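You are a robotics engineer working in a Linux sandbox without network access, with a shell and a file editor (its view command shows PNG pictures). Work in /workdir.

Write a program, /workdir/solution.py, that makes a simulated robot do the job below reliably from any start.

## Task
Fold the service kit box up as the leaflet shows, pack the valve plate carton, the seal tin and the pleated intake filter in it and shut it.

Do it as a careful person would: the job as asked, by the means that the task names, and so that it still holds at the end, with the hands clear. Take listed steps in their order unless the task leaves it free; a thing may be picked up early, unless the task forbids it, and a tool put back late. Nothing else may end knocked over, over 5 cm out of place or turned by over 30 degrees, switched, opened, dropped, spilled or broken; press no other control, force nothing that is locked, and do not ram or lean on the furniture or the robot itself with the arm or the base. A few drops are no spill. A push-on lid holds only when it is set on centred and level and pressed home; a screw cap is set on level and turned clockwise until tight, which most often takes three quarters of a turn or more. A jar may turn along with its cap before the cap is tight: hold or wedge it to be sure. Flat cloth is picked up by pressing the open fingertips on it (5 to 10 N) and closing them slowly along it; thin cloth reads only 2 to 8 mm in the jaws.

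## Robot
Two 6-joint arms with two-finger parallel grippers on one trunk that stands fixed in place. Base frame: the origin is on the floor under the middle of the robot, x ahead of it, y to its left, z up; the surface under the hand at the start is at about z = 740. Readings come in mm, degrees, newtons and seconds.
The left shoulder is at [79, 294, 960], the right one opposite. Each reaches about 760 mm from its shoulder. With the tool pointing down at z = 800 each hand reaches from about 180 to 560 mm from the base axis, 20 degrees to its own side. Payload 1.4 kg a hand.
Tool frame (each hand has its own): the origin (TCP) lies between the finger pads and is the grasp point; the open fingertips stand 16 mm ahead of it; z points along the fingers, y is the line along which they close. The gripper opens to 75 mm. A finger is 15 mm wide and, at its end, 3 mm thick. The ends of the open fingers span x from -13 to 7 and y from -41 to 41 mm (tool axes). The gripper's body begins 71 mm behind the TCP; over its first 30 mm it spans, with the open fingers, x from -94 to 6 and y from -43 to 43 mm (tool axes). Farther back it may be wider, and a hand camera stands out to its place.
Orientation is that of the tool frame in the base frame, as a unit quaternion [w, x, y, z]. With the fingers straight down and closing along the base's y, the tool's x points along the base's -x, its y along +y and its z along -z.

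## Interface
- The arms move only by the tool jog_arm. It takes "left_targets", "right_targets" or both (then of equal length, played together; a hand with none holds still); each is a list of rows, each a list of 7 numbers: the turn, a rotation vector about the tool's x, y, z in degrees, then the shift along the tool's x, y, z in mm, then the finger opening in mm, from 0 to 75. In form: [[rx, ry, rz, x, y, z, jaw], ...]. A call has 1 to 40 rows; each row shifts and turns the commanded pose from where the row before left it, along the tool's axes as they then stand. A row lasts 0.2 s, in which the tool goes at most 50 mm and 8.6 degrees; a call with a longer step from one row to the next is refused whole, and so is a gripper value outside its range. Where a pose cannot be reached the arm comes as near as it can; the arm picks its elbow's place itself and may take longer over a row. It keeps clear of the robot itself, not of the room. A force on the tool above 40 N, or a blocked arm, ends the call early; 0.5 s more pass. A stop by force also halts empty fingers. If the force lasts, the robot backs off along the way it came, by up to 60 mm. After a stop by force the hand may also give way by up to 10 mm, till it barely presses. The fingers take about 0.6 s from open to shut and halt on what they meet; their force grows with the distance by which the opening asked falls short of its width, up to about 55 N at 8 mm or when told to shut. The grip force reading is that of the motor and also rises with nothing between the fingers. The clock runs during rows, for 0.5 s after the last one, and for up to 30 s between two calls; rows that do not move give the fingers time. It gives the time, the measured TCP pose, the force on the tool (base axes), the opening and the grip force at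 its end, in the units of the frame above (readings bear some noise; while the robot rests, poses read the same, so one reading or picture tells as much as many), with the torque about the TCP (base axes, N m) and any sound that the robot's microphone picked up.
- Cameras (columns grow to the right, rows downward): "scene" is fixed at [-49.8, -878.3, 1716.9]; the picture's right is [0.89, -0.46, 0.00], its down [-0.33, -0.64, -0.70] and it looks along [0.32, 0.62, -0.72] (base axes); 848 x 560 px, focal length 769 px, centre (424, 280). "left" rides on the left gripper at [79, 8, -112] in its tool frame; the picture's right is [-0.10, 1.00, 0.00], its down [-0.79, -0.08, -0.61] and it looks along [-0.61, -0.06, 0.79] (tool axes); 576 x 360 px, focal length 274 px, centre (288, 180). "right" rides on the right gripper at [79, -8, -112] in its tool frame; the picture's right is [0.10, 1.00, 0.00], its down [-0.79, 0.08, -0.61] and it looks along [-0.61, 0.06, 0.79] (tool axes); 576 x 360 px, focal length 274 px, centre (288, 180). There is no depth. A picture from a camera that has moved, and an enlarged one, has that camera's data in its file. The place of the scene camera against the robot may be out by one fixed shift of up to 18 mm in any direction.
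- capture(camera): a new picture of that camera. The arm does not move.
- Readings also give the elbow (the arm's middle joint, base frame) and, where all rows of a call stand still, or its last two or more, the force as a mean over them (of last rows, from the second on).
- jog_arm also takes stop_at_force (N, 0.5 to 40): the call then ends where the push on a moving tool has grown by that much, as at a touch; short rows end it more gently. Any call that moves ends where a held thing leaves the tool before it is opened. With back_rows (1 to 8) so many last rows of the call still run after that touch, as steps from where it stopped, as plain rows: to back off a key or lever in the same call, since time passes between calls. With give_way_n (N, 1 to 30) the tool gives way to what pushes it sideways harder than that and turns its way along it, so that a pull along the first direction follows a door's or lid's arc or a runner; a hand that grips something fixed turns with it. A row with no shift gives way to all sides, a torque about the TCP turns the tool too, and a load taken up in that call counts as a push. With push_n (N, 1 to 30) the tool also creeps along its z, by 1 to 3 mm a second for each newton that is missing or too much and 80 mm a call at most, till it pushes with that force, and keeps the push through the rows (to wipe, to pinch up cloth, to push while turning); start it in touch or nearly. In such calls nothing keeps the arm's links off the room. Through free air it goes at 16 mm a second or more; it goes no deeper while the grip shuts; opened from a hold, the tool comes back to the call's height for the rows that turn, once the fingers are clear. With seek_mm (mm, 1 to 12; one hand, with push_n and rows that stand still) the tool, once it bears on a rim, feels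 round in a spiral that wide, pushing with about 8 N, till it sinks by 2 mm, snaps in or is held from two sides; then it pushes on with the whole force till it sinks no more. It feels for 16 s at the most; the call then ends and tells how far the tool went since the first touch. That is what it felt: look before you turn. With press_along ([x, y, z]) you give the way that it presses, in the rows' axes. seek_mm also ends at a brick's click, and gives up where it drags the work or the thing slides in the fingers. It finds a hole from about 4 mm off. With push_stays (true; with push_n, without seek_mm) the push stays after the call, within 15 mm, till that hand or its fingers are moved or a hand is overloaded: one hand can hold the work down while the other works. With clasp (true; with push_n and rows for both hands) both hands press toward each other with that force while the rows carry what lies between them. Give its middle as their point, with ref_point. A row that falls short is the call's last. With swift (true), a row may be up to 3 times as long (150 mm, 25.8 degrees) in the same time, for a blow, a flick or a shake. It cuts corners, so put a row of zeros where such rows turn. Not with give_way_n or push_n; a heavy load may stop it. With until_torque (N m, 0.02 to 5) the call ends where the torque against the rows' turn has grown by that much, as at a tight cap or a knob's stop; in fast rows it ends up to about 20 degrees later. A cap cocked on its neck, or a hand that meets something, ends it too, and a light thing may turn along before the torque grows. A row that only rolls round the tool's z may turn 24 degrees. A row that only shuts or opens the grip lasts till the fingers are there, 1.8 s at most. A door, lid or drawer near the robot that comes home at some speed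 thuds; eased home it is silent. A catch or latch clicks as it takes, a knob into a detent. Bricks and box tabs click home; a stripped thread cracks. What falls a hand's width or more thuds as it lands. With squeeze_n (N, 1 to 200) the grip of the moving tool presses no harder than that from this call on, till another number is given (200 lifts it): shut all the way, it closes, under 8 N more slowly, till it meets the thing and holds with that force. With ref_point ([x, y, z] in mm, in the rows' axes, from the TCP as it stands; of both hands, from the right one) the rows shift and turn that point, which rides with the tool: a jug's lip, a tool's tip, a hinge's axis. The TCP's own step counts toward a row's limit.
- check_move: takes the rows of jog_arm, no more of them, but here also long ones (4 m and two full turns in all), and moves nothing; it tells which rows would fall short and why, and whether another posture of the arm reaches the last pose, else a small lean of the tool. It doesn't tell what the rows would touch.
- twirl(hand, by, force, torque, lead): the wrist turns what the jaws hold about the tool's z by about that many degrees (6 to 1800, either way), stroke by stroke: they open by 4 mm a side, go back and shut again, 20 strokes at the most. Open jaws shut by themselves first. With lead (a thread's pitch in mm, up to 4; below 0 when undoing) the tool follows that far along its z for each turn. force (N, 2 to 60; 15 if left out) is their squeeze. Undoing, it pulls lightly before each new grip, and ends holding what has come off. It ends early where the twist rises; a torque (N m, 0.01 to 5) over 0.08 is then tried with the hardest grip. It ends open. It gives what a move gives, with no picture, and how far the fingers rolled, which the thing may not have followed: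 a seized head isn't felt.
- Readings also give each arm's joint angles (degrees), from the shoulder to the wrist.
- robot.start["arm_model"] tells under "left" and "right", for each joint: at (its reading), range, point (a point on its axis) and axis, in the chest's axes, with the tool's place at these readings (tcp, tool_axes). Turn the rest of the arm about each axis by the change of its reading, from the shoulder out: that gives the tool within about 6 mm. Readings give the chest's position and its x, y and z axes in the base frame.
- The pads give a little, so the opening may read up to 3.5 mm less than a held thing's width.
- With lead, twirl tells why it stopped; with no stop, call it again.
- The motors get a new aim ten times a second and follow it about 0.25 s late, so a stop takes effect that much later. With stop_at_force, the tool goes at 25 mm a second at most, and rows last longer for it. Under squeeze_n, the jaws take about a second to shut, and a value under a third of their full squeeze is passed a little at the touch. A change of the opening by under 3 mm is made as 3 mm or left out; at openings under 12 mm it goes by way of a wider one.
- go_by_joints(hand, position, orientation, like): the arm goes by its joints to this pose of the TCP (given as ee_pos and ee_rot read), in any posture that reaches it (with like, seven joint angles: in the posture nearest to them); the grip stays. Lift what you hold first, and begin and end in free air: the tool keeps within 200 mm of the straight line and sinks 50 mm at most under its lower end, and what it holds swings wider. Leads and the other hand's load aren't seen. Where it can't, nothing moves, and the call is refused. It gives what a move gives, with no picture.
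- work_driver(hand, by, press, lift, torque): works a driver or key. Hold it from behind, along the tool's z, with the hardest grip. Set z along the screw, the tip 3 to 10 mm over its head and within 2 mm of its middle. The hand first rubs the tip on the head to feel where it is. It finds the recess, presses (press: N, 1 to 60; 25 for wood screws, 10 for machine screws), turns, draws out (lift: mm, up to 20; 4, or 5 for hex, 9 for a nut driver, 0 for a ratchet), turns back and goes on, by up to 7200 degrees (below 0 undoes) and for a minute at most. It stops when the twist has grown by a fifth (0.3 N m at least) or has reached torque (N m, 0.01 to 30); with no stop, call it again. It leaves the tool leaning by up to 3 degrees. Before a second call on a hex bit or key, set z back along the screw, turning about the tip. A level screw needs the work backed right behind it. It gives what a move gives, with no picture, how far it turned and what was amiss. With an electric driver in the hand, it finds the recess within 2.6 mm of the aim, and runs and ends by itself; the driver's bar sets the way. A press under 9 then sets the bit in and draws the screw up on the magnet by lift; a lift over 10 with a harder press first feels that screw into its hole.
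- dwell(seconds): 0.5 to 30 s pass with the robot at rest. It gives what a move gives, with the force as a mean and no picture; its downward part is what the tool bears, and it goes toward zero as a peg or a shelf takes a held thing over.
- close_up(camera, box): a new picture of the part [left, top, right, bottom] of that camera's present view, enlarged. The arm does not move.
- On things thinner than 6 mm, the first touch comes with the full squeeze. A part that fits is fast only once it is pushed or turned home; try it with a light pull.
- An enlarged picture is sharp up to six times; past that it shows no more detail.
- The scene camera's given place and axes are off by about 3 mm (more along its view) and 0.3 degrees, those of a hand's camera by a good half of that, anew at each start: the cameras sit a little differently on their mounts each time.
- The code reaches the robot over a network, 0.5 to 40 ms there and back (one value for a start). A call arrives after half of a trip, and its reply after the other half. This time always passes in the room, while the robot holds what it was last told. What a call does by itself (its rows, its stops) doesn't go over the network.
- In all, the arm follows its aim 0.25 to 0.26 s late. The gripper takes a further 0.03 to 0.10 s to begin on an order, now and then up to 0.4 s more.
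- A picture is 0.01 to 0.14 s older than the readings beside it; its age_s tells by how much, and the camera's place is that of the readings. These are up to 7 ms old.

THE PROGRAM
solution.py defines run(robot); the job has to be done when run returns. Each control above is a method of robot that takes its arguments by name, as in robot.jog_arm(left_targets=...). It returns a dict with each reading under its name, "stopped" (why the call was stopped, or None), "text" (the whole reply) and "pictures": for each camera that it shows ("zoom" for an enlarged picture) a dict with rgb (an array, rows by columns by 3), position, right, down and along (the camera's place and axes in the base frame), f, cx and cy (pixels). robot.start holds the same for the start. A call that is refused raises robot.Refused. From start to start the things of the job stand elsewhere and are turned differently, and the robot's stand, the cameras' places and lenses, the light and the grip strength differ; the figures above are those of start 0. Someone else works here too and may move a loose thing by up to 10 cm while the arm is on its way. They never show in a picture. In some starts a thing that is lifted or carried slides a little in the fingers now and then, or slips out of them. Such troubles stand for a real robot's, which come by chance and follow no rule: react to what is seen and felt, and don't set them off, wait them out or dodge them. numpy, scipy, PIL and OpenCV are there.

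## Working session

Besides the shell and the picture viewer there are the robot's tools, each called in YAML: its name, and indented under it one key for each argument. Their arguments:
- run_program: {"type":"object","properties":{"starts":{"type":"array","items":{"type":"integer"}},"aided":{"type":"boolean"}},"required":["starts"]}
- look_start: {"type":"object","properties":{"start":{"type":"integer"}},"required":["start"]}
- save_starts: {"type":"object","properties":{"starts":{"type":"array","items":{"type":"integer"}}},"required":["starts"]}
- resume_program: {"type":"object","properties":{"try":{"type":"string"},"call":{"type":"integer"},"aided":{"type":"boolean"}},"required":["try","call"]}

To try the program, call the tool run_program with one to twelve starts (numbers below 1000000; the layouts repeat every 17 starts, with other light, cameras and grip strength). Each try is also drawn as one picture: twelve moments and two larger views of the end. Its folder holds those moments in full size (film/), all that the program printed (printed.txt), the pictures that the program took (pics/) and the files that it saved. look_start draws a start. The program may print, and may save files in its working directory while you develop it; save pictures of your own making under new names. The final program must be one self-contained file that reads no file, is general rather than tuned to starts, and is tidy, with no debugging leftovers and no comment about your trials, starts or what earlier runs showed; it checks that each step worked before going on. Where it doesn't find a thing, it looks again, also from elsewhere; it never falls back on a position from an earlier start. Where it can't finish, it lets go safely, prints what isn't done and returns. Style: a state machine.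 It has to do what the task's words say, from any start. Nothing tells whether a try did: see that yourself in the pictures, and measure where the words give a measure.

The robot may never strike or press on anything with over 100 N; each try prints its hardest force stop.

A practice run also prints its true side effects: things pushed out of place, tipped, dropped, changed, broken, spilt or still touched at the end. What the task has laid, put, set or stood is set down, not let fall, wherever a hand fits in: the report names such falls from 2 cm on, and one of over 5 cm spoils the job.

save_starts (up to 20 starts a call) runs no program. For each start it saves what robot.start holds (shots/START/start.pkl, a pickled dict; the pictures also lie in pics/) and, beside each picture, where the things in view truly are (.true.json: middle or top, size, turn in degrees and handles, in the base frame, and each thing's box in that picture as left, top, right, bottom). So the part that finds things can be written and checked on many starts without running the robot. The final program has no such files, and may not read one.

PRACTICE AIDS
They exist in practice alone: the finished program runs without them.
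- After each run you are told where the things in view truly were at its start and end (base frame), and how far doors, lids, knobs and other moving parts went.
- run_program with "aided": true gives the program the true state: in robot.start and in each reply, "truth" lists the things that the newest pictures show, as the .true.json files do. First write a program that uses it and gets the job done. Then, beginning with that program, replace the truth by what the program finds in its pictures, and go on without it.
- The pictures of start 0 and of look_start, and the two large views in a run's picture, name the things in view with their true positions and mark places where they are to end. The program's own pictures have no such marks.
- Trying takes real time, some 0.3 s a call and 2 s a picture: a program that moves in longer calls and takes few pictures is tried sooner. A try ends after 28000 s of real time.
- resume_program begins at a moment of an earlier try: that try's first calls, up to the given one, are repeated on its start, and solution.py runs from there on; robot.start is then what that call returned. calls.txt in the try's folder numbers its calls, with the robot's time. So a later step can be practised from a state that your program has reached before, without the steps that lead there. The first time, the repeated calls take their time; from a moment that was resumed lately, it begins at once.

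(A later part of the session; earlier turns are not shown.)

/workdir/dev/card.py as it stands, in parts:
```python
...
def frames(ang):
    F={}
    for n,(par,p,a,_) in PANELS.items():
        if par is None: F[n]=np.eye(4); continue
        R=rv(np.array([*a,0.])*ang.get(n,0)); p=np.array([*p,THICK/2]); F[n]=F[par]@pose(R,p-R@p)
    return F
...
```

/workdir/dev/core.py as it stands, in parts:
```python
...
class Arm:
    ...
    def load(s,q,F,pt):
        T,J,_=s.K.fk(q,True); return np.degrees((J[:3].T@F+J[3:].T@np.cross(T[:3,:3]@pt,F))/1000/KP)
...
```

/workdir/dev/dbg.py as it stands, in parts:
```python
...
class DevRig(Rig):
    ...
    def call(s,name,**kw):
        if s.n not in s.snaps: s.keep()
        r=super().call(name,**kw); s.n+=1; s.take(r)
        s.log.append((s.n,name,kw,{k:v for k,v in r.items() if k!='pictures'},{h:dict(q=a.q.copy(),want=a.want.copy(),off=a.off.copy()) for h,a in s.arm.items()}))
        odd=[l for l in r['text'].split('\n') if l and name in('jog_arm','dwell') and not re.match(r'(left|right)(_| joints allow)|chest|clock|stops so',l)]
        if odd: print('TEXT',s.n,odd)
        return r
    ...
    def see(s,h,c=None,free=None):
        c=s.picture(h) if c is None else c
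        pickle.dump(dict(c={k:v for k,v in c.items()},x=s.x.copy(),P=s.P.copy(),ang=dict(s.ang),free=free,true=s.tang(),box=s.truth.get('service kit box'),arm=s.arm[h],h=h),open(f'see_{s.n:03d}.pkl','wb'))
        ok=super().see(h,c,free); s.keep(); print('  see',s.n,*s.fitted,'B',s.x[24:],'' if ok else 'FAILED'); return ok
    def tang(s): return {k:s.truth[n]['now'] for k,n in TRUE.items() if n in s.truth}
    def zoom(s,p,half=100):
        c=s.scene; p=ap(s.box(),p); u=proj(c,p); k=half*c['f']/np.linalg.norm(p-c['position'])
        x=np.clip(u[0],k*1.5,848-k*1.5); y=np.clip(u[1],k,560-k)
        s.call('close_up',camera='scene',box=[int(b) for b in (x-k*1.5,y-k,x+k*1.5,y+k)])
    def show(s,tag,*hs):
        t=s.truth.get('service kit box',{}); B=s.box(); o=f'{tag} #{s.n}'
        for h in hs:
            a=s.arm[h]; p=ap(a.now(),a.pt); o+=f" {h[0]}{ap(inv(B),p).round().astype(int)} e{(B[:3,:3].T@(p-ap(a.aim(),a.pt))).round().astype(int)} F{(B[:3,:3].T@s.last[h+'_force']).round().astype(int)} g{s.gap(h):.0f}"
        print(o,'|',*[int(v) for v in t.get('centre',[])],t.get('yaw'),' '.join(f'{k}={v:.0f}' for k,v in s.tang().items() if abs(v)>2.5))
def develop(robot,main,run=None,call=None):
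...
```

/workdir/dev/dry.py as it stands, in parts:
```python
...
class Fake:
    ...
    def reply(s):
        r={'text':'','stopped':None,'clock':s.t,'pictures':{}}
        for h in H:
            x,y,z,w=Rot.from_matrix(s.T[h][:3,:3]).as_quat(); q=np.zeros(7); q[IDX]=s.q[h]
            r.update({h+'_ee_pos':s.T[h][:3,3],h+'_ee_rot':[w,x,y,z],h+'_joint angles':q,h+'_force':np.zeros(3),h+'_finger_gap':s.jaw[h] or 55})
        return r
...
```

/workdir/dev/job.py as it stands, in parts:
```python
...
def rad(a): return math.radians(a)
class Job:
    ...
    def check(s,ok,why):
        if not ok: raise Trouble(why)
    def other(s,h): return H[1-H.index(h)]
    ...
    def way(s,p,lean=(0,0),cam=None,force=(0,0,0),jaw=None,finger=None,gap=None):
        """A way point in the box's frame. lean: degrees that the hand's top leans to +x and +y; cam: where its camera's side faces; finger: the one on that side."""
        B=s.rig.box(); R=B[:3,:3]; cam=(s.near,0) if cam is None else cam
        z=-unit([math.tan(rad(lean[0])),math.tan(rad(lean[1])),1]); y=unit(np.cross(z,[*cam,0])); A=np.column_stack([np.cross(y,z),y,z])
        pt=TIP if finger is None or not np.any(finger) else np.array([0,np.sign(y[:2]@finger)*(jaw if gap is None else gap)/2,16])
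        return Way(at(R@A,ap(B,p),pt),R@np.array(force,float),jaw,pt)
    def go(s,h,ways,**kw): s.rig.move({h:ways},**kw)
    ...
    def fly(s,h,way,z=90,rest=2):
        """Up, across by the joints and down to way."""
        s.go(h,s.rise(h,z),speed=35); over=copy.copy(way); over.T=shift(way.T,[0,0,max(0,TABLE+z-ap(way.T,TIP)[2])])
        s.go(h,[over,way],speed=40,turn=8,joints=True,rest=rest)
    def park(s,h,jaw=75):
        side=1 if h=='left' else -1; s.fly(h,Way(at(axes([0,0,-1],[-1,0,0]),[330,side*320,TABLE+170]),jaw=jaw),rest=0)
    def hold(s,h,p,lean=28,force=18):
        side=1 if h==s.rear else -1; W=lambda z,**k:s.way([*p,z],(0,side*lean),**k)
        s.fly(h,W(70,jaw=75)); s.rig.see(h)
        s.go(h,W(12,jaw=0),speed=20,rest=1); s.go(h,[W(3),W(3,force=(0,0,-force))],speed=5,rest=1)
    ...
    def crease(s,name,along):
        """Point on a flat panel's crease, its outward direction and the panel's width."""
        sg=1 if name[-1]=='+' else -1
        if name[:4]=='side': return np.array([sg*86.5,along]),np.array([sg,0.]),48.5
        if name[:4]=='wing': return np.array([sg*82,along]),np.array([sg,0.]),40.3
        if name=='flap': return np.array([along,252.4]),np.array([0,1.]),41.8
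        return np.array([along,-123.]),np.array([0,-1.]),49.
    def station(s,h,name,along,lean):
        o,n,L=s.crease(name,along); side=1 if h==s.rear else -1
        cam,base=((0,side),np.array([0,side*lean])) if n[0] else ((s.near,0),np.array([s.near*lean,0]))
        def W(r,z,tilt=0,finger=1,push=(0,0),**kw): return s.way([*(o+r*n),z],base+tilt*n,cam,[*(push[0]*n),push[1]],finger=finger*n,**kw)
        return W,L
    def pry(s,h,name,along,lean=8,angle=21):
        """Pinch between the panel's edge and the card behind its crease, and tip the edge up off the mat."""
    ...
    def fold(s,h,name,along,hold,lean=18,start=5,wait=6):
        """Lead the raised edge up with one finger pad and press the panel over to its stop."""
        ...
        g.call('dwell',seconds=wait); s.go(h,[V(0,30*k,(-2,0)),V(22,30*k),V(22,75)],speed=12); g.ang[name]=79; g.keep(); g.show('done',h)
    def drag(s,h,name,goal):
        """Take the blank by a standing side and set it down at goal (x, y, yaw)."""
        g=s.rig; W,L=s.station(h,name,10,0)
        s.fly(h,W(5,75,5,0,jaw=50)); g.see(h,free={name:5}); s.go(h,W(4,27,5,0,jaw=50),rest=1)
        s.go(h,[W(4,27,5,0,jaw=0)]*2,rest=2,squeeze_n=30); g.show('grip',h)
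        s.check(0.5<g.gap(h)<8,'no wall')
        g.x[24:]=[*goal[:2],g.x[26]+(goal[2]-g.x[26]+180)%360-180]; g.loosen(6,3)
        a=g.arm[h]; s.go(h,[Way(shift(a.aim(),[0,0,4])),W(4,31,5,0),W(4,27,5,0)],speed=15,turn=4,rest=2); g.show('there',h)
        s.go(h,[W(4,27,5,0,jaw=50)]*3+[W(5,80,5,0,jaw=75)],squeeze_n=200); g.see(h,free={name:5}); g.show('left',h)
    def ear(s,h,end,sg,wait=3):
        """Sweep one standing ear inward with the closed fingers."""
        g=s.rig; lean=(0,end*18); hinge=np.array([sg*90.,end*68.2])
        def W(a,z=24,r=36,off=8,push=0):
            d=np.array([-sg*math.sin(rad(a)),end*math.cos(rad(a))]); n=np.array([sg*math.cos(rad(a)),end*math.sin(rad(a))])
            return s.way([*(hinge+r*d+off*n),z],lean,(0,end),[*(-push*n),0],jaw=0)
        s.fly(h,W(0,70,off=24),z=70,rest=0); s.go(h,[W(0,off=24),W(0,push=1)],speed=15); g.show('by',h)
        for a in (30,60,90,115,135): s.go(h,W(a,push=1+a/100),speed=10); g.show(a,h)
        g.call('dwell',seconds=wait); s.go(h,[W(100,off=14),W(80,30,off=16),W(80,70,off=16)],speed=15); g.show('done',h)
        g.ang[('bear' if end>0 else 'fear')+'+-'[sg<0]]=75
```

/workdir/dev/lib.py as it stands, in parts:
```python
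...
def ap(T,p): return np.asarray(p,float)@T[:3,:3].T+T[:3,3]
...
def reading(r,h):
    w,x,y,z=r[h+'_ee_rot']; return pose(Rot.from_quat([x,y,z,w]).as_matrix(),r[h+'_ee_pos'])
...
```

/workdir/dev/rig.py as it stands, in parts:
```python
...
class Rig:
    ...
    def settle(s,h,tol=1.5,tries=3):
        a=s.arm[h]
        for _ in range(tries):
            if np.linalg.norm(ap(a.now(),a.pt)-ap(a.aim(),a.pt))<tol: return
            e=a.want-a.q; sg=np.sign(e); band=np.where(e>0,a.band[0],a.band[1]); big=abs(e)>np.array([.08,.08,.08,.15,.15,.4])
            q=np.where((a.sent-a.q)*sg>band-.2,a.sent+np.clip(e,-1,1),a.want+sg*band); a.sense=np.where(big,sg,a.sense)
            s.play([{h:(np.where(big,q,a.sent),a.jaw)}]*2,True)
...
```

```bash
cd /workdir; python - <<'EOF'
import sys; sys.path.insert(0,'dev')
from lib import *
L=pickle.load(open('runs/032_start6/log.pkl','rb'))
for e in L[-3:]:
    r=e[3]
    for h in H:
        T=reading(r,h); print(e[0],h,T[:3,3],'z',T[:3,2]*100,'x',T[:3,0]*100,'sph',ap(T,[-43.6,0,-170]),r[h+'_joint angles'],r[h+'_elbow'])
print(np.array(L[-1][2]['right_targets']))
EOF
ls runs/032_start6/film
```

```text
67 left [433.7 141.5 867.3] z [ -3.5 -30.1 -95.3] x [-98.8  15.4  -1.2] sph [ 482.8  185.9 1029.8] [15.2, 40.1, 0.0, 77.8, 59.4, 72.6, 6.7] [244.1, 249.9, 1162.2]
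67 right [ 470.5 -103.2  777.9] z [ -8.1   1.8 -99.7] x [ -9.5 -99.5  -1. ] sph [488.5 -62.9 947.8] [29.0, 61.4, 0.0, 58.1, 64.1, 86.8, -55.6] [280.0, -178.1, 1086.2]
68 left [433.8 141.5 867.5] z [ -3.3 -30.1 -95.3] x [-98.8  15.3  -1.4] sph [ 482.6  185.9 1030.1] [15.2, 40.1, 0.0, 77.7, 59.4, 72.6, 6.7] [243.1, 249.8, 1162.0]
68 right [ 470.5 -102.6  776.4] z [ -8.    1.9 -99.7] x [ -9.5 -99.5  -1.2] sph [488.2 -62.5 946.3] [29.0, 61.5, 0.0, 58.3, 63.7, 86.7, -55.6] [280.0, -178.1, 1086.2]
69 left [434.  141.5 867.7] z [ -3.3 -30.1 -95.3] x [-98.8  15.3  -1.4] sph [ 482.8  185.9 1030.3] [15.2, 40.1, 0.0, 77.7, 59.4, 72.6, 6.7] [243.1, 249.8, 1162.0]
69 right [453.8 -40.5 784.3] z [ -7.8   0.6 -99.7] x [ 10.3 -99.5  -1.4] sph [462.6   1.9 954.4] [36.9, 65.3, 0.0, 48.9, 69.3, 87.0, -59.1] [268.1, -144.1, 1069.9]
[[  1.7  -1.2  -0.1  -4.6  -4.4 -24.9   0. ]
 [ -1.3   1.2  -3.3  -9.4   6.8  14.6   0. ]
 [ -0.    0.2  -2.4 -12.6   4.5   0.4   0. ]
 [ -0.    0.2  -2.4 -12.8   4.    0.4   0. ]
 [ -0.    0.2  -2.4 -12.9   3.5   0.4   0. ]
 [ -0.    0.2  -2.4 -13.1   3.    0.3   0. ]
 [ -0.6   0.4   0.    2.2   2.9  10.2   0. ]
 [ -0.    0.   -0.    0.    0.    0.    0. ]
 [  0.    0.    0.    0.    0.    0.    0. ]]
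00_87s.png
01_87s.png
02_93s.png
03_93s.png
04_93s.png
05_93s.png
06_101s.png
07_101s.png
08_101s.png
09_101s.png
10_103s.png
11_103s.png
```

```bash
cd /workdir; cat > solution.py <<'EOF'
import sys; sys.path.insert(0,'/workdir/dev')
from dbg import *
def run(robot): develop(robot,main,'032',69)
def main(j,g):
    j.park('left'); h='right'; W,L=j.station(h,'side-',10,0)
    j.go(h,W(4,27,5,0),rest=1); j.go(h,[W(4,27,5,0,jaw=50)]*3+[W(5,80,5,0,jaw=75)],squeeze_n=200); g.see(h,free={'side-':5}); g.show('left',h)
    j.pry('right','side+',40)
    j.fold('right','side+',40,(0,-40)); g.zoom([0,0,20],140)
    j.ear('right',1,1); j.ear('right',1,-1); g.zoom([0,0,20],140)
EOF
python dev/dry.py
```

```text
dry time 78 calls 123
```

resume_program:
  try: "032_start6"
  call: 69
  aided: true

```text
start 6: the program ran to its end; ended at 186 s after 60 calls; force stops 0; side effects: kit box is still touched; picture: runs/033_start6/film.png
truly, at the start (base frame, mm): service kit box middle [384.0, -87.0, 741.0], turned 168.0 degrees; valve plate carton middle [414.0, -471.0, 749.0], turned 103.0 degrees; service kit box inside top [383.0, -89.0, 743.0], turned 168.0 degrees; seal tin middle [338.0, 272.0, 750.0], turned 96.0 degrees; pleated intake filter middle [457.0, 211.0, 751.0], turned 125.0 degrees; service kit box lid middle [345.0, -270.0, 741.0], turned to 0.0 degrees (shut 90.0, open 0.0); service kit box back wall middle [364.0, -181.0, 741.0], turned to -0.0 degrees (shut 90.0, open 0.0); service kit box right front ear middle [295.0, 31.0, 741.0], turned to -0.0 degrees (shut 90.0, open 0.0); service kit box right lid wing middle [247.0, -252.0, 741.0], turned to 0.0 degrees (shut 90.0, open 0.0); service kit box right back ear middle [256.0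, -158.0, 741.0], turned to 0.0 degrees (shut 90.0, open 0.0); service kit box inner wall middle [414.0, 60.0, 741.0], turned to 0.0 degrees (shut 90.0, open 0.0); service kit box wall top middle [409.0, 33.0, 741.0], turned to -0.0 degrees (shut 90.0, open 0.0); service kit box lid flap middle [328.0, -354.0, 741.0], turned to 0.0 degrees (shut 90.0, open 0.0); service kit box left lid wing middle [443.0, -293.0, 741.0], turned to 0.0 degrees (shut 90.0, open 0.0); service kit box front wall middle [403.0, 7.0, 741.0], turned to -0.0 degrees (shut 90.0, open 0.0); service kit box left back ear middle [472.0, -203.0, 741.0], turned to 0.0 degrees (shut 90.0, open 0.0)
truly, at the end (base frame, mm): service kit box middle [361.0, -42.0, 741.0], turned 180.0 degrees; valve plate carton middle [414.0, -471.0, 749.0], turned 103.0 degrees; service kit box inside top [361.0, -44.0, 743.0], turned 180.0 degrees; seal tin middle [338.0, 272.0, 750.0], turned 96.0 degrees; pleated intake filter middle [457.0, 211.0, 751.0], turned 125.0 degrees; service kit box front wall middle [361.0, 54.0, 742.0], turned to 0.4 degrees (shut 90.0, open 0.0); service kit box left back ear middle [451.0, -137.0, 765.0], turned to 0.2 degrees (shut 90.0, open 0.0); service kit box wall top middle [361.0, 81.0, 742.0], turned to -0.0 degrees (shut 90.0, open 0.0); service kit box inner wall middle [361.0, 108.0, 742.0], turned to -0.0 degrees (shut 90.0, open 0.0); service kit box back wall middle [361.0, -138.0, 742.0], turned to 0.0 degrees (shut 90.0, open 0.0); service kit box left front ear middle [452.0, 55.0, 765.0], turned to -1.1 degrees (shut 90.0, open 0.0); service kit box left side middle [452.0, -42.0, 765.0], turned to 79.9 degrees (shut 90.0, open 0.0); service kit box right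 front ear middle [251.0, 56.0, 742.0], turned to 0.4 degrees (shut 90.0, open 0.0); service kit box right side middle [250.0, -42.0, 741.0], turned to 0.0 degrees (shut 90.0, open 0.0); service kit box left lid wing middle [461.0, -231.0, 742.0], turned to 0.0 degrees (shut 90.0, open 0.0); service kit box lid middle [361.0, -228.0, 742.0], turned to -0.0 degrees (shut 90.0, open 0.0)
truly, parts that move: service kit box lid turns from 90 (shut) to 0 (open) degrees: 0 at the start, -0.1 to 0.9 on the way, -0 at the end; service kit box back wall turns from 90 (shut) to 0 (open) degrees: -0 at the start, -1.2 to 0.1 on the way, 0 at the end; service kit box right front ear turns from 90 (shut) to 0 (open) degrees: -0 at the start, -0 to 0.4 on the way, 0.4 at the end; service kit box right lid wing turns from 90 (shut) to 0 (open) degrees: 0 at the start, 0 to 0 on the way, 0 at the end; service kit box right back ear turns from 90 (shut) to 0 (open) degrees: 0 at the start, 0 to 0.3 on the way, 0.3 at the end; service kit box inner wall turns from 90 (shut) to 0 (open) degrees: 0 at the start, 0 to 0 on the way, -0 at the end; service kit box wall top turns from 90 (shut) to 0 (open) degrees: -0 at the start, -0 to -0 on the way, -0 at the end; service kit box lid flap turns from 90 (shut) to 0 (open) degrees: 0 at the start, 0 to 0 on the way, 0 at the end
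2 -1.  -0.2 -0.1] {} B [359.9 -37.6 180. ] 
over #83 r[67 41  9] e[1 1 0] F[-3 -3 -3] g75 | 361 -42 741 -180.0 side-=80
down #84 r[104  41   4] e[1 1 3] F[ 0  0 16] g75 | 361 -42 741 -180.0 side-=80
pinch #85 r[105  42   3] e[3 2 2] F[ 7  1 25] g58 | 361 -42 741 -180.0 side-=80
lift #86 r[51 41 -1] e[-26   1  -4] F[ 2  2 18] g0 | 361 -42 741 -180.0 side-=80
free #87 r[71 39 25] e[-1 -1  0] F[-5 -3 -1] g75 | 361 -42 741 -180.0 side-=80
  see 91 left 126 0.12 [-0.2 -0.5 -0.  -3.3 -1.9  3.2] {} B [359.4 -39.2 179.9] 
  see 94 right 76 0.11 [-0.2 -0.1  0.1 -0.   0.5  0.8] {'side+': 1} B [359.3 -39.1 179.9] 
by #98 r[143  41   5] e[0 1 2] F[ 1  0 18] g75 | 361 -42 741 -180.0 side-=80
at #99 r[122  39   5] e[-12  -1   2] F[8 5 8] g75 | 361 -42 741 -180.0 side-=80
15 #100 r[93 25 16] e[-40 -15   7] F[ 1  0 -3] g75 | 361 -42 741 -180.0 side-=80
30 #101 r[83 23 24] e[-45 -17   6] F[ 2 -2 -4] g75 | 361 -42 741 -180.0 side-=80
45 #102 r[75 24 29] e[-46 -16   6] F[ 2 -1 -4] g75 | 361 -42 741 -180.0 side-=80
60 #103 r[65 25 32] e[-46 -15   6] F[6 3 1] g75 | 361 -42 741 -180.0 side-=80
90 #104 r[39 26 35] e[-48 -14   7] F[5 2 1] g75 | 361 -42 741 -180.0 side-=80
over #105 r[18 33 26] e[-45  -7   0] F[6 3 2] g75 | 361 -42 741 -180.0 side-=80
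done #107 r[104  42  72] e[-5  2 -3] F[ 0  1 -4] g75 | 361 -42 741 -180.0 side-=80
by #111 r[ 95 106  23] e[-3  1 -1] F[4 1 2] g0 | 361 -42 741 -180.0 side-=80
30 #112 r[ 68 100  24] e[-11  -3   0] F[4 1 2] g0 | 361 -42 741 -180.0 side-=80
60 #113 r[52 87 24] e[-11  -7   0] F[4 3 2] g0 | 361 -42 741 -180.0 side-=80
90 #114 r[48 69 23] e[-6 -7 -1] F[4 4 2] g0 | 361 -42 741 -180.0 side-=80
115 #115 r[54 55 22] e[ 0 -5 -2] F[4 6 2] g0 | 361 -42 741 -180.0 side-=80
135 #116 r[65 45 20] e[ 6 -4 -4] F[4 4 2] g0 | 361 -42 741 -180.0 side-=80
done #118 r[54 88 69] e[-3 -2 -1] F[ 1 -1 -3] g0 | 361 -42 741 -180.0 side-=80
by #121 r[-93 108  17] e[ 5  4 -7] F[-8 -1 -2] g0 | 361 -42 741 -180.0 side-=88 bear-=6
30 #122 r[-81 106  18] e[-2  3 -6] F[-10   1  -2] g0 | 361 -42 742 -180.0 side-=102 bear-=10
60 #123 r[-80  96  24] e[-17   3   0] F[-9  1 -1] g0 | 361 -42 742 -180.0 side-=105 bear-=10
90 #124 r[-82  78  28] e[-28   2   4] F[-10   0  -2] g0 | 361 -42 742 -180.0 side-=106 bear-=10
115 #125 r[-83  66  28] e[-29   6   4] F[3 6 2] g0 | 361 -42 742 -180.0 side-=105 bear-=10
135 #126 r[-85  47  30] e[-26  -2   6] F[5 6 2] g0 | 361 -42 742 -180.0 side-=103 bear-=10
done #128 r[-61  91  67] e[-4  1 -3] F[ 0  0 -3] g0 | 361 -42 741 180.0 side-=80
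```

```bash
cd /workdir; head -c 900 runs/033_start6/printed.txt; cat > solution.py <<'EOF'
import sys; sys.path.insert(0,'/workdir/dev')
from dbg import *
def run(robot): develop(robot,main,'033',85)
def main(j,g):
    h='right'; W,L=j.station(h,'side+',40,8); gap=g.gap(h); r=L-gap; a_=g.arm[h]
    def info(t):
        T=inv(g.box())@a_.now(); gp=g.gap(h); print('   tips',ap(T,[0,gp/2,16]),ap(T,[0,-gp/2,16]),'tilt',np.degrees(np.arcsin(T[:2,2])),'grip',g.last[h+'_finger_force'],'lag',a_.want-a_.q); g.show(t,h)
    info('0'); g.zoom([110,40,0],60)
    for a in (0,4,8,12,16,21):
        e=np.array([L*math.cos(rad(a))-r,L*math.sin(rad(a))-3]); j.go(h,W(r,3,-math.degrees(math.atan2(e[1],e[0])),-1,(-5,-20),jaw=0,gap=np.linalg.norm(e)),turn=4,rest=1); info(a)
EOF
python dev/dry.py
```

```text
  see 74 right 96 0.11 [ 0.1  0.4 -0.   3.1  1.7  0.8] {'side-': 78} B [358.1 -38.3 180.3] 
left #74 r[-95  14  74] e[-1  2 -5] F[ 0  2 -2] g75 | 361 -42 741 -180.0 side-=80
  see 77 right 112 0.13 [-0.2 -0.3  0.4 -1.9  1.4  1.6] {} B [359.5 -37.3 180.1] 
  see 79 right 82 0.14 [-0.1 -0.3  0.2 -1.  -0.2 -0.1] {} B [359.9 -37.6 180. ] 
over #83 r[67 41  9] e[1 1 0] F[-3 -3 -3] g75 | 361 -42 741 -180.0 side-=80
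down #84 r[104  41   4] e[1 1 3] F[ 0  0 16] g75 | 361 -42 741 -180.0 side-=80
pinch #85 r[105  42   3] e[3 2 2] F[ 7  1 25] g58 | 361 -42 741 -180.0 side-=80
lift #86 r[51 41 -1] e[-26   1  -4] F[ 2  2 18] g0 | 361 -42 741 -180.0 side-=80
free #87 r[71 39 25] e[-1 -1  0] F[-5 -3 -1] g75 | 361 -42 741 -180.0 side-=80
  see 91 left 126 0.12 [-0.2 -0.5 -0.  -3.3 -1.9  3.2] {} B [359.4 -39.2 179.9] 
  see 94 right 76 0.11 [-0.2 -0.1  0.1 -0.   0.5  0.8] {'side+': 1} B [359.3 -39.1 179.   tips [142.9  41.9   0.9] [68.  41.7  4.5] tilt [-2.7 -7.2] grip 0.0 lag [ 0.  -0.   0.8 -2.1  0.5  0. ]
Traceback (most recent call last):
  File "/workdir/dev/dbg.py", line 46, in develop
    try: main(job,g)
         ~~~~^^^^^^^
  File "<string>", line 10, in main
  File "<string>", line 7, in info
KeyError: 'right_finger_force'
dry time 1 calls 87
```

resume_program:
  try: "033_start6"
  call: 85
  aided: true

```text
start 6: the program ran to its end; ended at 129 s after 7 calls; force stops 0; side effects: kit box is still touched; picture: runs/034_start6/film.png
truly, at the start (base frame, mm): service kit box middle [384.0, -87.0, 741.0], turned 168.0 degrees; valve plate carton middle [414.0, -471.0, 749.0], turned 103.0 degrees; service kit box inside top [383.0, -89.0, 743.0], turned 168.0 degrees; seal tin middle [338.0, 272.0, 750.0], turned 96.0 degrees; pleated intake filter middle [457.0, 211.0, 751.0], turned 125.0 degrees; service kit box lid middle [345.0, -270.0, 741.0], turned to 0.0 degrees (shut 90.0, open 0.0); service kit box back wall middle [364.0, -181.0, 741.0], turned to -0.0 degrees (shut 90.0, open 0.0); service kit box right front ear middle [295.0, 31.0, 741.0], turned to -0.0 degrees (shut 90.0, open 0.0); service kit box right lid wing middle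 [247.0, -252.0, 741.0], turned to 0.0 degrees (shut 90.0, open 0.0); service kit box right back ear middle [256.0, -158.0, 741.0], turned to 0.0 degrees (shut 90.0, open 0.0); service kit box inner wall middle [414.0, 60.0, 741.0], turned to 0.0 degrees (shut 90.0, open 0.0); service kit box wall top middle [409.0, 33.0, 741.0], turned to -0.0 degrees (shut 90.0, open 0.0); service kit box lid flap middle [328.0, -354.0, 741.0], turned to 0.0 degrees (shut 90.0, open 0.0); service kit box left lid wing middle [443.0, -293.0, 741.0], turned to 0.0 degrees (shut 90.0, open 0.0); service kit box front wall middle [403.0, 7.0, 741.0], turned to -0.0 degrees (shut 90.0, open 0.0); service kit box left back ear middle [472.0, -203.0, 741.0], turned to 0.0 degrees (shut 90.0, open 0.0)
truly, at the end (base frame, mm): service kit box middle [361.0, -42.0, 741.0], turned -180.0 degrees; valve plate carton middle [414.0, -471.0, 749.0], turned 103.0 degrees; service kit box inside top [361.0, -43.0, 743.0], turned -180.0 degrees; seal tin middle [338.0, 272.0, 750.0], turned 96.0 degrees; pleated intake filter middle [457.0, 211.0, 751.0], turned 125.0 degrees; service kit box right side middle [251.0, -42.0, 742.0], turned to 0.2 degrees (shut 90.0, open 0.0); service kit box right back ear middle [251.0, -137.0, 742.0], turned to 0.2 degrees (shut 90.0, open 0.0); service kit box back wall middle [361.0, -137.0, 741.0], turned to 0.1 degrees (shut 90.0, open 0.0); service kit box right front ear middle [251.0, 56.0, 742.0], turned to 0.2 degrees (shut 90.0, open 0.0); service kit box right lid wing middle [261.0, -231.0, 742.0], turned to 0.0 degrees (shut 90.0, open 0.0); service kit box front wall middle [361.0, 54.0, 742.0], turned to 0.2 degrees (shut 90.0, open 0.0); service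 kit box lid middle [361.0, -228.0, 742.0], turned to -0.0 degrees (shut 90.0, open 0.0); service kit box left side middle [452.0, -42.0, 765.0], turned to 79.6 degrees (shut 90.0, open 0.0); service kit box wall top middle [361.0, 82.0, 742.0], turned to -0.0 degrees (shut 90.0, open 0.0); service kit box left back ear middle [453.0, -137.0, 765.0], turned to -1.2 degrees (shut 90.0, open 0.0); service kit box inner wall middle [361.0, 108.0, 742.0], turned to -0.0 degrees (shut 90.0, open 0.0)
truly, parts that move: service kit box lid turns from 90 (shut) to 0 (open) degrees: 0 at the start, 0 to 0.2 on the way, -0 at the end; service kit box back wall turns from 90 (shut) to 0 (open) degrees: -0 at the start, -0.2 to 0.2 on the way, 0.1 at the end; service kit box right front ear turns from 90 (shut) to 0 (open) degrees: -0 at the start, -0 to 0.2 on the way, 0.2 at the end; service kit box right lid wing turns from 90 (shut) to 0 (open) degrees: 0 at the start, 0 to 0 on the way, 0 at the end; service kit box right back ear turns from 90 (shut) to 0 (open) degrees: 0 at the start, 0 to 0.2 on the way, 0.2 at the end; service kit box inner wall turns from 90 (shut) to 0 (open) degrees: 0 at the start, 0 to 0 on the way, -0 at the end; service kit box wall top turns from 90 (shut) to 0 (open) degrees: -0 at the start, -0 to -0 on the way, -0 at the end; service kit box lid flap turns from 90 (shut) to 0 (open) degrees: 0 at the start, 0 to 0 on the way, 0 at the end
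   tips [134.4  41.9   1.3] [76.6 41.7  4.1] tilt [-2.7 -7.2] grip 6.3 lag [ 0.  -0.   0.8 -2.1  0.5  0. ]
0 #85 r[105  42   3] e[3 2 2] F[ 8  2 25] g58 | 361 -42 741 -180.0 side-=80
   tips [136.4  40.8   1. ] [78.6 40.7  3.3] tilt [-2.2 -7.5] grip 6.8 lag [ 0.  -0.2  0.6 -1.2  0.3  0.1]
0 #87 r[79 41  3] e[1 1 0] F[ 5  3 23] g58 | 361 -42 741 -180.0 side-=80
   tips [132.7  41.5   3.7] [79.  41.2  3.2] tilt [ 0.6 -7.2] grip 18.4 lag [-0.  -0.4  0.6 -1.1 -0.3  0.4]
4 #88 r[77 41  3] e[0 1 0] F[ 7 -1 22] g54 | 361 -42 741 -180.0 side-=80
   tips [132.2  41.8   6.6] [78.6 41.3  3.2] tilt [ 3.7 -7.4] grip 10.6 lag [-0.1 -0.1  0.2 -0.5 -0.4  0.5]
8 #89 r[77 41  3] e[0 1 0] F[10  1 23] g54 | 361 -42 741 -180.0 side+=6 side-=80
   tips [131.4  42.2   9.9] [78.  41.7  3.5] tilt [ 6.9 -7. ] grip 10.5 lag [-0.2 -0.3  0.5 -0.8 -0.8  0.5]
12 #90 r[76 42  3] e[-1  2  0] F[ 9  1 23] g54 | 361 -42 741 -180.0 side+=10 side-=80
   tips [114.4  42.1   9.5] [78.6 41.6  3.6] tilt [ 9.4 -7. ] grip 0.0 lag [ 0.5 -0.8  1.  -0.2 -1.3  1.3]
16 #91 r[68 41  2] e[-9  1 -1] F[ 6  0 21] g36 | 361 -42 741 -180.0 side-=80
   tips [94.7 41.8  7. ] [78.8 41.5  3.8] tilt [11.5 -6.8] grip 0.1 lag [ 0.6 -1.   1.   1.4 -2.9  1.4]
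21 #92 r[59 41  0] e[-18   1  -3] F[ 4  3 19] g16 | 361 -42 741 -180.0 side-=80
```

```bash
cd /workdir; sed -i "s/h+'_finger_gap':s.jaw\[h\] or 55}/h+'_finger_gap':s.jaw[h] or 55,h+'_finger_force':0}/" dev/dry.py
cat > solution.py <<'EOF'
import sys; sys.path.insert(0,'/workdir/dev')
from dbg import *
def run(robot): develop(robot,main,'033',74)
def pry(j,g,h,name,along,lean,pinch,push,down=20,pre=10,t0=4):
    W,L=j.station(h,name,along,lean); r=L+5-75; a_=g.arm[h]; see=lambda:Rig.see(g,h)
    j.fly(h,W(r,60,t0,-1,jaw=75)); see(); j.go(h,W(r,15,t0,-1,jaw=75),rest=2); see()
    j.go(h,W(r,9,t0,-1,jaw=75),rest=2); g.settle(h)
    j.go(h,[W(r,3,t0,-1,jaw=75),W(r+37,1,t0,0,(0,-pre),jaw=75,gap=0)],speed=5,rest=1)
    j.go(h,[W(L-33,1,t0,0,(-push,-pre),jaw=0,gap=0)]*3+[W(L-33,1,t0,0,(-push,-down),jaw=0,gap=0)],rest=2,squeeze_n=pinch)
    gap=g.gap(h); r=L-gap; o=f'{name} lean {lean} pinch {pinch} push {push}: gap {gap:.0f}'; z0=None
    for a in (0,5,10,15,20,25,30,35):
        e=np.array([L*math.cos(rad(a))-r,L*math.sin(rad(a))-3]); j.go(h,W(r,3,-math.degrees(math.atan2(e[1],e[0])),-1,(-push,-down),jaw=0,gap=np.linalg.norm(e)),turn=6)
        T=inv(g.box())@a_.now(); gp=g.gap(h); z=ap(T,a_.pt*[1,-1,1])[2]; z0=z if z0 is None else z0; t=g.tang(); an=t[name]+(t['top']+t['front']*2 if name=='inner' else 0)
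        o+=f' | {an:.0f} s{z-z0-L*math.sin(rad(an)):.1f} g{gp:.0f} f{g.last[h+"_finger_force"]:.0f}'
        if g.last[h+'_finger_force']<2 and a>0: break
    j.go(h,[W(r,3,-15,-1,(0,-5),jaw=75,gap=gap),W(r-5,25,-8,-1,jaw=75)],squeeze_n=200); print(o,'rest',{k:v for k,v in g.tang().items() if 1<v<70})
def main(j,g):
    j.park('left')
    for n,al in (('side+',40),('wing+',200),('wing-',200),('flap',0)): pry(j,g,'right',n,al,0,9,5)
    j.park('right'); pry(j,g,'left','inner',0,0,9,5)
EOF
python dev/dry.py | cut -c1-100
```

```text
Traceback (most recent call last):
  File "/workdir/dev/dbg.py", line 46, in develop
    try: main(job,g)
         ~~~~^^^^^^^
  File "<string>", line 19, in main
  File "<string>", line 6, in pry
  File "<string>", line 5, in <lambda>
  File "/workdir/dev/rig.py", line 102, in see
    c=s.picture(h) if c is None else c; a=s.arm[h]; o=12*H.index(h); q=a.kin.ik(campose(c)@inv(a.mou
                                                                                ~~~~~~~^^^
  File "/workdir/dev/card.py", line 40, in campose
    def campose(c): return pose(Rot.from_matrix(np.column_stack([c['right'],c['down'],c['along']])).
                                                                 ~^^^^^^^^^
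TypeError: 'NoneType' object is not subscriptable
dry time 5 calls 79
```

resume_program:
  try: "033_start6"
  call: 74
  aided: true

```text
start 6: the program ran to its end; ended at 171 s after 59 calls; force stops 0; side effects: none; picture: runs/035_start6/film.png
truly, at the start (base frame, mm): service kit box middle [384.0, -87.0, 741.0], turned 168.0 degrees; valve plate carton middle [414.0, -471.0, 749.0], turned 103.0 degrees; service kit box inside top [383.0, -89.0, 743.0], turned 168.0 degrees; seal tin middle [338.0, 272.0, 750.0], turned 96.0 degrees; pleated intake filter middle [457.0, 211.0, 751.0], turned 125.0 degrees; service kit box lid middle [345.0, -270.0, 741.0], turned to 0.0 degrees (shut 90.0, open 0.0); service kit box back wall middle [364.0, -181.0, 741.0], turned to -0.0 degrees (shut 90.0, open 0.0); service kit box right front ear middle [295.0, 31.0, 741.0], turned to -0.0 degrees (shut 90.0, open 0.0); service kit box right lid wing middle [247.0, -252.0, 741.0], turned to 0.0 degrees (shut 90.0, open 0.0); service kit box right back ear middle [256.0, -158.0, 741.0], turned to 0.0 degrees (shut 90.0, open 0.0); service kit box inner wall middle [414.0, 60.0, 741.0], turned to 0.0 degrees (shut 90.0, open 0.0); service kit box wall top middle [409.0, 33.0, 741.0], turned to -0.0 degrees (shut 90.0, open 0.0); service kit box lid flap middle [328.0, -354.0, 741.0], turned to 0.0 degrees (shut 90.0, open 0.0); service kit box left lid wing middle [443.0, -293.0, 741.0], turned to 0.0 degrees (shut 90.0, open 0.0); service kit box front wall middle [403.0, 7.0, 741.0], turned to -0.0 degrees (shut 90.0, open 0.0); service kit box left back ear middle [472.0, -203.0, 741.0], turned to 0.0 degrees (shut 90.0, open 0.0)
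truly, at the end (base frame, mm): service kit box middle [363.0, -42.0, 742.0], turned -180.0 degrees; valve plate carton middle [414.0, -471.0, 749.0], turned 103.0 degrees; service kit box inside top [363.0, -44.0, 743.0], turned -180.0 degrees; seal tin middle [338.0, 272.0, 750.0], turned 96.0 degrees; pleated intake filter middle [457.0, 211.0, 751.0], turned 125.0 degrees; service kit box left lid wing middle [463.0, -231.0, 744.0], turned to 8.7 degrees (shut 90.0, open 0.0); service kit box lid middle [363.0, -228.0, 741.0], turned to 0.1 degrees (shut 90.0, open 0.0); service kit box left back ear middle [454.0, -137.0, 765.0], turned to -1.2 degrees (shut 90.0, open 0.0); service kit box lid flap middle [363.0, -314.0, 742.0], turned to 0.2 degrees (shut 90.0, open 0.0); service kit box back wall middle [363.0, -138.0, 742.0], turned to -0.1 degrees (shut 90.0, open 0.0); service kit box right lid wing middle [263.0, -231.0, 745.0], turned to 11.3 degrees (shut 90.0, open 0.0); service kit box left side middle [454.0, -42.0, 765.0], turned to 79.4 degrees (shut 90.0, open 0.0); service kit box right back ear middle [253.0, -137.0, 746.0], turned to 0.2 degrees (shut 90.0, open 0.0); service kit box inner wall middle [363.0, 108.0, 742.0], turned to -0.0 degrees (shut 90.0, open 0.0); service kit box right side middle [252.0, -42.0, 746.0], turned to 9.9 degrees (shut 90.0, open 0.0); service kit box left front ear middle [454.0, 56.0, 765.0], turned to -1.1 degrees (shut 90.0, open 0.0)
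truly, parts that move: service kit box lid turns from 90 (shut) to 0 (open) degrees: 0 at the start, -0.2 to 0.2 on the way, 0.1 at the end; service kit box back wall turns from 90 (shut) to 0 (open) degrees: -0 at the start, -0.2 to 0.3 on the way, -0.1 at the end; service kit box right front ear turns from 90 (shut) to 0 (open) degrees: -0 at the start, -0 to 0.2 on the way, 0.2 at the end; service kit box right lid wing turns from 90 (shut) to 0 (open) degrees: 0 at the start, 0 to 34.9 on the way, 11.3 at the end; service kit box right back ear turns from 90 (shut) to 0 (open) degrees: 0 at the start, 0 to 0.2 on the way, 0.2 at the end; service kit box inner wall turns from 90 (shut) to 0 (open) degrees: 0 at the start, 0 to 0 on the way, -0 at the end; service kit box wall top turns from 90 (shut) to 0 (open) degrees: -0 at the start, -0 to -0 on the way, -0 at the end; service kit box lid flap turns from 90 (shut) to 0 (open) degrees: 0 at the start, 0 to 0.2 on the way, 0.2 at the end
side+ lean 0 pinch 9 push 5: gap 62 | 0 s-0.3 g57 f12 | 4 s-0.4 g57 f11 | 9 s-0.2 g56 f10 | 14 s-0.1 g56 f8 | 19 s-0.4 g56 f6 | 23 s0.7 g53 f8 | 27 s0.3 g53 f6 | 30 s1.6 g50 f8 rest {'side+': 9.9}
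wing+ lean 0 pinch 9 push 5: gap 59 | 0 s-0.4 g59 f8 | 5 s-0.5 g59 f8 | 10 s-0.5 g58 f6 | 15 s-0.5 g56 f13 | 20 s-0.3 g56 f11 | 25 s-0.4 g56 f7 | 30 s-0.0 g53 f10 | 35 s-0.1 g52 f6 rest {'side+': 9.9, 'wing+': 11.3}
TEXT 133 ['stopped in row 1 (right hand): the arm was blocked (hand on something outside); the commanded pose is now the measured one']
TROUBLE stopped in row 1 (right hand): the arm was blocked (hand on something outside); the commanded pose is now the measured one
end #133 l[  31 -361  172] e[ 1 -2  2] F[0 0 0] g75 r[-78 197   4] e[0 0 0] F[-1  0  1] g40 | 363 -42 742 -180.0 side+=10 side-=79 wing+=11 wing-=9
```

```bash
cd /workdir; python - <<'EOF'
import sys; sys.path.insert(0,'dev')
from job import *
L=pickle.load(open('runs/035_start6/log.pkl','rb')); S=pickle.load(open('runs/035_start6/snaps.pkl','rb'))
for e in L:
    n=e[0]; r=e[3]
    if e[1]!='jog_arm' or n not in S: continue
    a=pickle.loads(S[n])[0]['arm']['right']; T=reading(r,'right'); d=a.cmd[:3,3]-T[:3,3]
    if np.linalg.norm(d)>25 or n>130: print(n,'lag',d,round(np.linalg.norm(d)),'rot',round(np.linalg.norm(tov(a.cmd[:3,:3]@T[:3,:3].T))),'dq',a.sent-a.q,'F',r['right_force'],r['right_finger_gap'])
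print(np.array(L[-1][2]['right_targets']))
EOF
```

```text
86 lag [ 12.9   5.1 -24. ] 28 rot 3 dq [-0.9  4.   0.9 -8.1  1.  -0.3] F [-5.8, -0.7, 25.1] 62.1
87 lag [ -1.2   0.3 -26.8] 27 rot 2 dq [-1.   4.2  1.  -5.5 -2.5 -1.1] F [-7.3, -0.3, 21.9] 57.0
88 lag [  5.5   3.6 -26.7] 27 rot 3 dq [-1.5  4.4  0.3 -5.8 -2.4 -2.1] F [-9.0, -1.0, 23.3] 56.7
89 lag [ 12.1   6.9 -28.1] 31 rot 4 dq [-1.4  4.1  0.9 -8.  -1.1 -2.2] F [-8.8, -0.3, 23.9] 56.4
90 lag [ 19.1  10.2 -29.9] 37 rot 5 dq [-1.5  4.2  0.5 -9.1 -0.4 -2.6] F [-9.0, -1.2, 22.8] 56.1
91 lag [ 26.   13.5 -32.2] 44 rot 7 dq [ -1.3   4.2   0.3 -10.5   0.6  -2.8] F [-9.7, -3.6, 22.8] 55.8
92 lag [ 33.9  16.2 -35.6] 52 rot 9 dq [ -1.3   3.9   0.7 -12.7   1.8  -2.8] F [-7.9, -0.7, 22.0] 53.1
93 lag [ 41.2  18.8 -39.1] 60 rot 10 dq [ -1.5   4.2  -0.1 -13.5   2.2  -3.4] F [-10.3, -1.3, 21.7] 52.8
94 lag [ 48.4  21.3 -43.6] 69 rot 13 dq [ -1.3   4.1  -0.1 -15.3   3.4  -3.2] F [-9.8, -2.5, 22.5] 49.8
108 lag [ 14.9  20.2 -13.9] 29 rot 7 dq [-0.4  2.3  0.1 -7.3 -4.5 -1.6] F [-9.8, 0.6, 20.5] 58.5
109 lag [ 23.6  22.1 -15.6] 36 rot 8 dq [-0.3  2.3  0.  -9.1 -3.9 -1.8] F [-9.4, 0.0, 19.9] 56.4
110 lag [ 31.6  23.6 -17.8] 43 rot 9 dq [ -0.5   2.5  -0.3 -10.5  -3.6  -2.2] F [-9.9, 0.6, 20.3] 56.1
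111 lag [ 39.5  24.9 -20.8] 51 rot 11 dq [ -0.8   2.3  -0.2 -12.4  -3.6  -2.7] F [-10.3, -0.8, 21.3] 55.5
112 lag [ 48.4  26.7 -24.3] 60 rot 13 dq [ -0.5   2.3  -0.4 -14.2  -2.8  -2.7] F [-10.6, -0.3, 21.5] 52.8
113 lag [ 56.   27.5 -28.4] 69 rot 15 dq [ -0.6   2.4  -0.7 -15.6  -2.6  -3.1] F [-9.3, -0.8, 21.2] 51.9
124 lag [-19.9   2.6 -27.7] 34 rot 4 dq [-0.   2.4  2.9 -2.6 -2.7  0. ] F [3.0, 1.2, 13.4] 74.7
125 lag [-77.6  -0.8 -45.6] 90 rot 16 dq [ 0.2  5.8  4.6  4.3 -6.4  1.3] F [5.0, 1.4, 20.7] 54.6
126 lag [-55.8   0.2 -49.1] 74 rot 11 dq [-0.   5.5  4.3  0.1 -5.1  1. ] F [-1.5, -0.8, 21.4] 47.4
127 lag [-65.4  -2.8 -40.1] 77 rot 12 dq [ 0.4  3.9  5.3  2.2 -4.3  2.2] F [7.8, 0.2, 18.4] 45.3
128 lag [-74.7  -5.2 -40.4] 85 rot 14 dq [ 0.6  4.2  5.   4.4 -4.1  2.8] F [7.3, -0.1, 18.0] 45.3
129 lag [-84.   -7.8 -41. ] 94 rot 16 dq [ 0.7  3.8  5.8  5.6 -4.1  3.2] F [8.4, 1.0, 16.8] 45.0
130 lag [-92.5 -10.9 -42.5] 102 rot 18 dq [ 0.7  3.9  5.6  7.8 -4.2  3.5] F [8.6, 0.2, 16.8] 44.7
131 lag [-100.5  -14.2  -44.9] 111 rot 20 dq [ 0.6  4.   5.6  9.6 -4.5  3.7] F [9.0, 1.0, 15.4] 44.4
132 lag [-109.4  -17.2  -47.3] 120 rot 22 dq [ 0.8  3.9  5.4 12.3 -4.6  4.1] F [9.8, 0.6, 14.3] 41.7
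133 lag [0. 0. 0.] 0 rot 0 dq [0. 0. 0. 0. 0. 0.] F [1.4, -0.4, 0.7] 40.2
[[ 2.1  0.6 -0.2  2.4  9.   2.4  0. ]]
```

```bash
cd /workdir
python - <<'EOF'
p='/workdir/dev/job.py'; s=open(p).read()
a=s.index("    def pry("); b=s.index("    def drag(")
s=s[:a]+'''    def pry(s,h,name,along,angle=27,pinch=7,push=2,down=15):
        """Pinch between the panel's edge and the card behind its crease, and tip the edge up off the mat."""
        g=s.rig; W,L=s.station(h,name,along,0); r=L+5-75
        s.fly(h,W(r,25,4,-1,jaw=75),z=75); g.see(h); s.go(h,W(r,9,4,-1,jaw=75),rest=2); g.settle(h)
        s.go(h,[W(r,3,4,-1,jaw=75),W(r+37,1,4,0,(0,-10),jaw=75,gap=0)],speed=5,rest=1)
        s.go(h,[W(L-33,1,4,0,(-push,-10),jaw=0,gap=0)]*3+[W(L-33,1,4,0,(-push,-down),jaw=0,gap=0)],rest=2,squeeze_n=pinch)
        gap=g.gap(h); s.check(L+2<gap<74,'no edge'); r=L-gap; ways=[]
        for a in np.linspace(0,angle,5):
            e=np.array([L*math.cos(rad(a))-r,L*math.sin(rad(a))-3]); ways.append(W(r,3,-math.degrees(math.atan2(e[1],e[0])),-1,(-push,-down),jaw=0,gap=np.linalg.norm(e)))
        s.go(h,ways,turn=5,rest=6); g.show(f'lift {gap:.0f}',h); held=g.gap(h)>gap-16
        s.go(h,[W(r,3,-18,-1,(0,-3),jaw=75,gap=gap),W(r-5,25,-8,-1,jaw=75)],squeeze_n=200); g.ang[name]=8; s.check(held,'slipped')
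    def fold(s,h,name,along,hold,lean=18,start=8,wait=5):
        """Lead the raised edge up with one finger pad and press the panel over to its stop."""
        g=s.rig; W,L=s.station(h,name,along,lean); V=lambda r,z,push=(0,0):W(r,z,0,1,push,jaw=75); edge=L*math.cos(rad(start))
        s.fly(h,V(edge+10,16),z=65,rest=1)
        if hold: s.hold(s.other(h),hold)
        g.see(h,free={name:5}); s.go(h,V(edge+8,6),rest=2); g.settle(h); g.show('by',h)
        k=L/48.5; ways=[V(edge,6),V(edge,6,(-6,0))]+[V(L*math.cos(rad(a)),z*k,(-6,1)) for a,z in ((17,10),(30,18),(45,25),(60,30),(90,33))]
        s.go(h,ways+[V(-12*k,31*k,(-6,-1)),V(-24*k,26*k,(-6,-3))],speed=6,rest=2); g.show('over',h)
        g.call('dwell',seconds=wait); g.ang[name]=79; s.go(h,[V(0,30*k,(-2,0)),V(22,30*k),V(22,75)],speed=15); g.show('done',h)
'''+s[b:s.index("    def ear(")]+'''    def ear(s,h,end,sg,wait=3):
        """Take a standing ear from above and turn it in about its crease."""
        g=s.rig; name=('bear' if end>0 else 'fear')+'+-'[sg<0]; flip=-1 if sg==s.near else 1
        def W(a,z=28,jaw=0,side=86):
            F=frames({'side'+name[-1]:side,name:a})[name]; d=F[:2,1]*end
            return s.way([*ap(F,[sg*(85+z),end*(104+4*flip),1.5])[:2],z],(0,0),flip*d,jaw=jaw)
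        first=10 if flip>0 else 20
        s.fly(h,W(first/2,65,36,80),z=75); g.see(h,free={'side'+name[-1]:4}); s.go(h,W(first/2,jaw=36,side=80),speed=15,rest=1); g.show('by',h)
        s.go(h,[W(first/2)]*2,squeeze_n=25,rest=1); g.show('grip',h); s.check(0.5<g.gap(h)<9,'no ear')
        for a in (30,60,90,115,138): s.go(h,[W(a-12),W(a)],turn=8); g.show(a,h)
        g.call('dwell',seconds=wait); g.ang[name]=79; s.go(h,[W(a) for a in (120,100,82)]+[W(82,jaw=30)]*3+[W(82,70,30)],turn=8,speed=20,squeeze_n=200); g.show('done',h)
'''
open(p,'w').write(s)
EOF
cat > solution.py <<'EOF'
import sys; sys.path.insert(0,'/workdir/dev')
from dbg import *
def run(robot): develop(robot,main,'033',74)
def main(j,g):
    j.pry('right','side+',40)
    j.fold('right','side+',40,(0,-40))
    j.ear('right',1,-1); j.ear('right',1,1); g.zoom([0,0,20],140)
EOF
python dev/dry.py
```

```text
dry time 78 calls 119
```

resume_program:
  try: "033_start6"
  call: 74
  aided: true

```text
start 6: the program ran to its end; ended at 125 s after 11 calls; force stops 0; side effects: none; picture: runs/036_start6/film.png
truly, at the start (base frame, mm): service kit box middle [384.0, -87.0, 741.0], turned 168.0 degrees; valve plate carton middle [414.0, -471.0, 749.0], turned 103.0 degrees; service kit box inside top [383.0, -89.0, 743.0], turned 168.0 degrees; seal tin middle [338.0, 272.0, 750.0], turned 96.0 degrees; pleated intake filter middle [457.0, 211.0, 751.0], turned 125.0 degrees; service kit box lid middle [345.0, -270.0, 741.0], turned to 0.0 degrees (shut 90.0, open 0.0); service kit box back wall middle [364.0, -181.0, 741.0], turned to -0.0 degrees (shut 90.0, open 0.0); service kit box right front ear middle [295.0, 31.0, 741.0], turned to -0.0 degrees (shut 90.0, open 0.0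); service kit box right lid wing middle [247.0, -252.0, 741.0], turned to 0.0 degrees (shut 90.0, open 0.0); service kit box right back ear middle [256.0, -158.0, 741.0], turned to 0.0 degrees (shut 90.0, open 0.0); service kit box inner wall middle [414.0, 60.0, 741.0], turned to 0.0 degrees (shut 90.0, open 0.0); service kit box wall top middle [409.0, 33.0, 741.0], turned to -0.0 degrees (shut 90.0, open 0.0); service kit box lid flap middle [328.0, -354.0, 741.0], turned to 0.0 degrees (shut 90.0, open 0.0); service kit box left lid wing middle [443.0, -293.0, 741.0], turned to 0.0 degrees (shut 90.0, open 0.0); service kit box front wall middle [403.0, 7.0, 741.0], turned to -0.0 degrees (shut 90.0, open 0.0); service kit box left back ear middle [472.0, -203.0, 741.0], turned to 0.0 degrees (shut 90.0, open 0.0)
truly, at the end (base frame, mm): service kit box middle [359.0, -41.0, 741.0], turned -180.0 degrees; valve plate carton middle [414.0, -471.0, 749.0], turned 103.0 degrees; service kit box inside top [359.0, -43.0, 743.0], turned -180.0 degrees; seal tin middle [338.0, 272.0, 750.0], turned 96.0 degrees; pleated intake filter middle [457.0, 211.0, 751.0], turned 125.0 degrees; service kit box right side middle [249.0, -42.0, 742.0], turned to 0.1 degrees (shut 90.0, open 0.0); service kit box right back ear middle [249.0, -137.0, 742.0], turned to 0.2 degrees (shut 90.0, open 0.0); service kit box back wall middle [360.0, -137.0, 742.0], turned to 0.1 degrees (shut 90.0, open 0.0); service kit box right front ear middle [249.0, 56.0, 742.0], turned to 0.2 degrees (shut 90.0, open 0.0); service kit box right lid wing middle [260.0, -231.0, 742.0], turned to 0.0 degrees (shut 90.0, open 0.0); service kit box front wall middle [359.0, 55.0, 742.0], turned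 to 0.2 degrees (shut 90.0, open 0.0); service kit box lid middle [360.0, -228.0, 742.0], turned to -0.1 degrees (shut 90.0, open 0.0); service kit box wall top middle [359.0, 82.0, 742.0], turned to -0.0 degrees (shut 90.0, open 0.0); service kit box left side middle [450.0, -41.0, 765.0], turned to 79.6 degrees (shut 90.0, open 0.0); service kit box left back ear middle [451.0, -136.0, 765.0], turned to -1.2 degrees (shut 90.0, open 0.0); service kit box inner wall middle [359.0, 109.0, 742.0], turned to -0.0 degrees (shut 90.0, open 0.0)
truly, parts that move: service kit box lid turns from 90 (shut) to 0 (open) degrees: 0 at the start, -0.1 to 0.1 on the way, -0.1 at the end; service kit box back wall turns from 90 (shut) to 0 (open) degrees: -0 at the start, -0 to 0.1 on the way, 0.1 at the end; service kit box right front ear turns from 90 (shut) to 0 (open) degrees: -0 at the start, -0 to 0.2 on the way, 0.2 at the end; service kit box right lid wing turns from 90 (shut) to 0 (open) degrees: 0 at the start, 0 to 0 on the way, 0 at the end; service kit box right back ear turns from 90 (shut) to 0 (open) degrees: 0 at the start, 0 to 0.2 on the way, 0.2 at the end; service kit box inner wall turns from 90 (shut) to 0 (open) degrees: 0 at the start, 0 to 0 on the way, -0 at the end; service kit box wall top turns from 90 (shut) to 0 (open) degrees: -0 at the start, -0 to -0 on the way, -0 at the end; service kit box lid flap turns from 90 (shut) to 0 (open) degrees: 0 at the start, 0 to 0 on the way, 0 at the end
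  see 77 right 86 0.17 [-0.2 -0.3  0.2 -1.7  1.4  0.7] {} B [359.  -37.8 180.1] 
lift 62 #84 r[55 40 -3] e[-18   0  -6] F[ 2  2 14] g7 | 360 -41 741 -180.0 side-=80
TROUBLE slipped
end #85 l[  28 -360  172] e[-1 -2  2] F[-4  0  0] g75 r[71 41 25] e[2 1 0] F[-5 -3 -1] g75 | 359 -41 741 -180.0 side-=80
```

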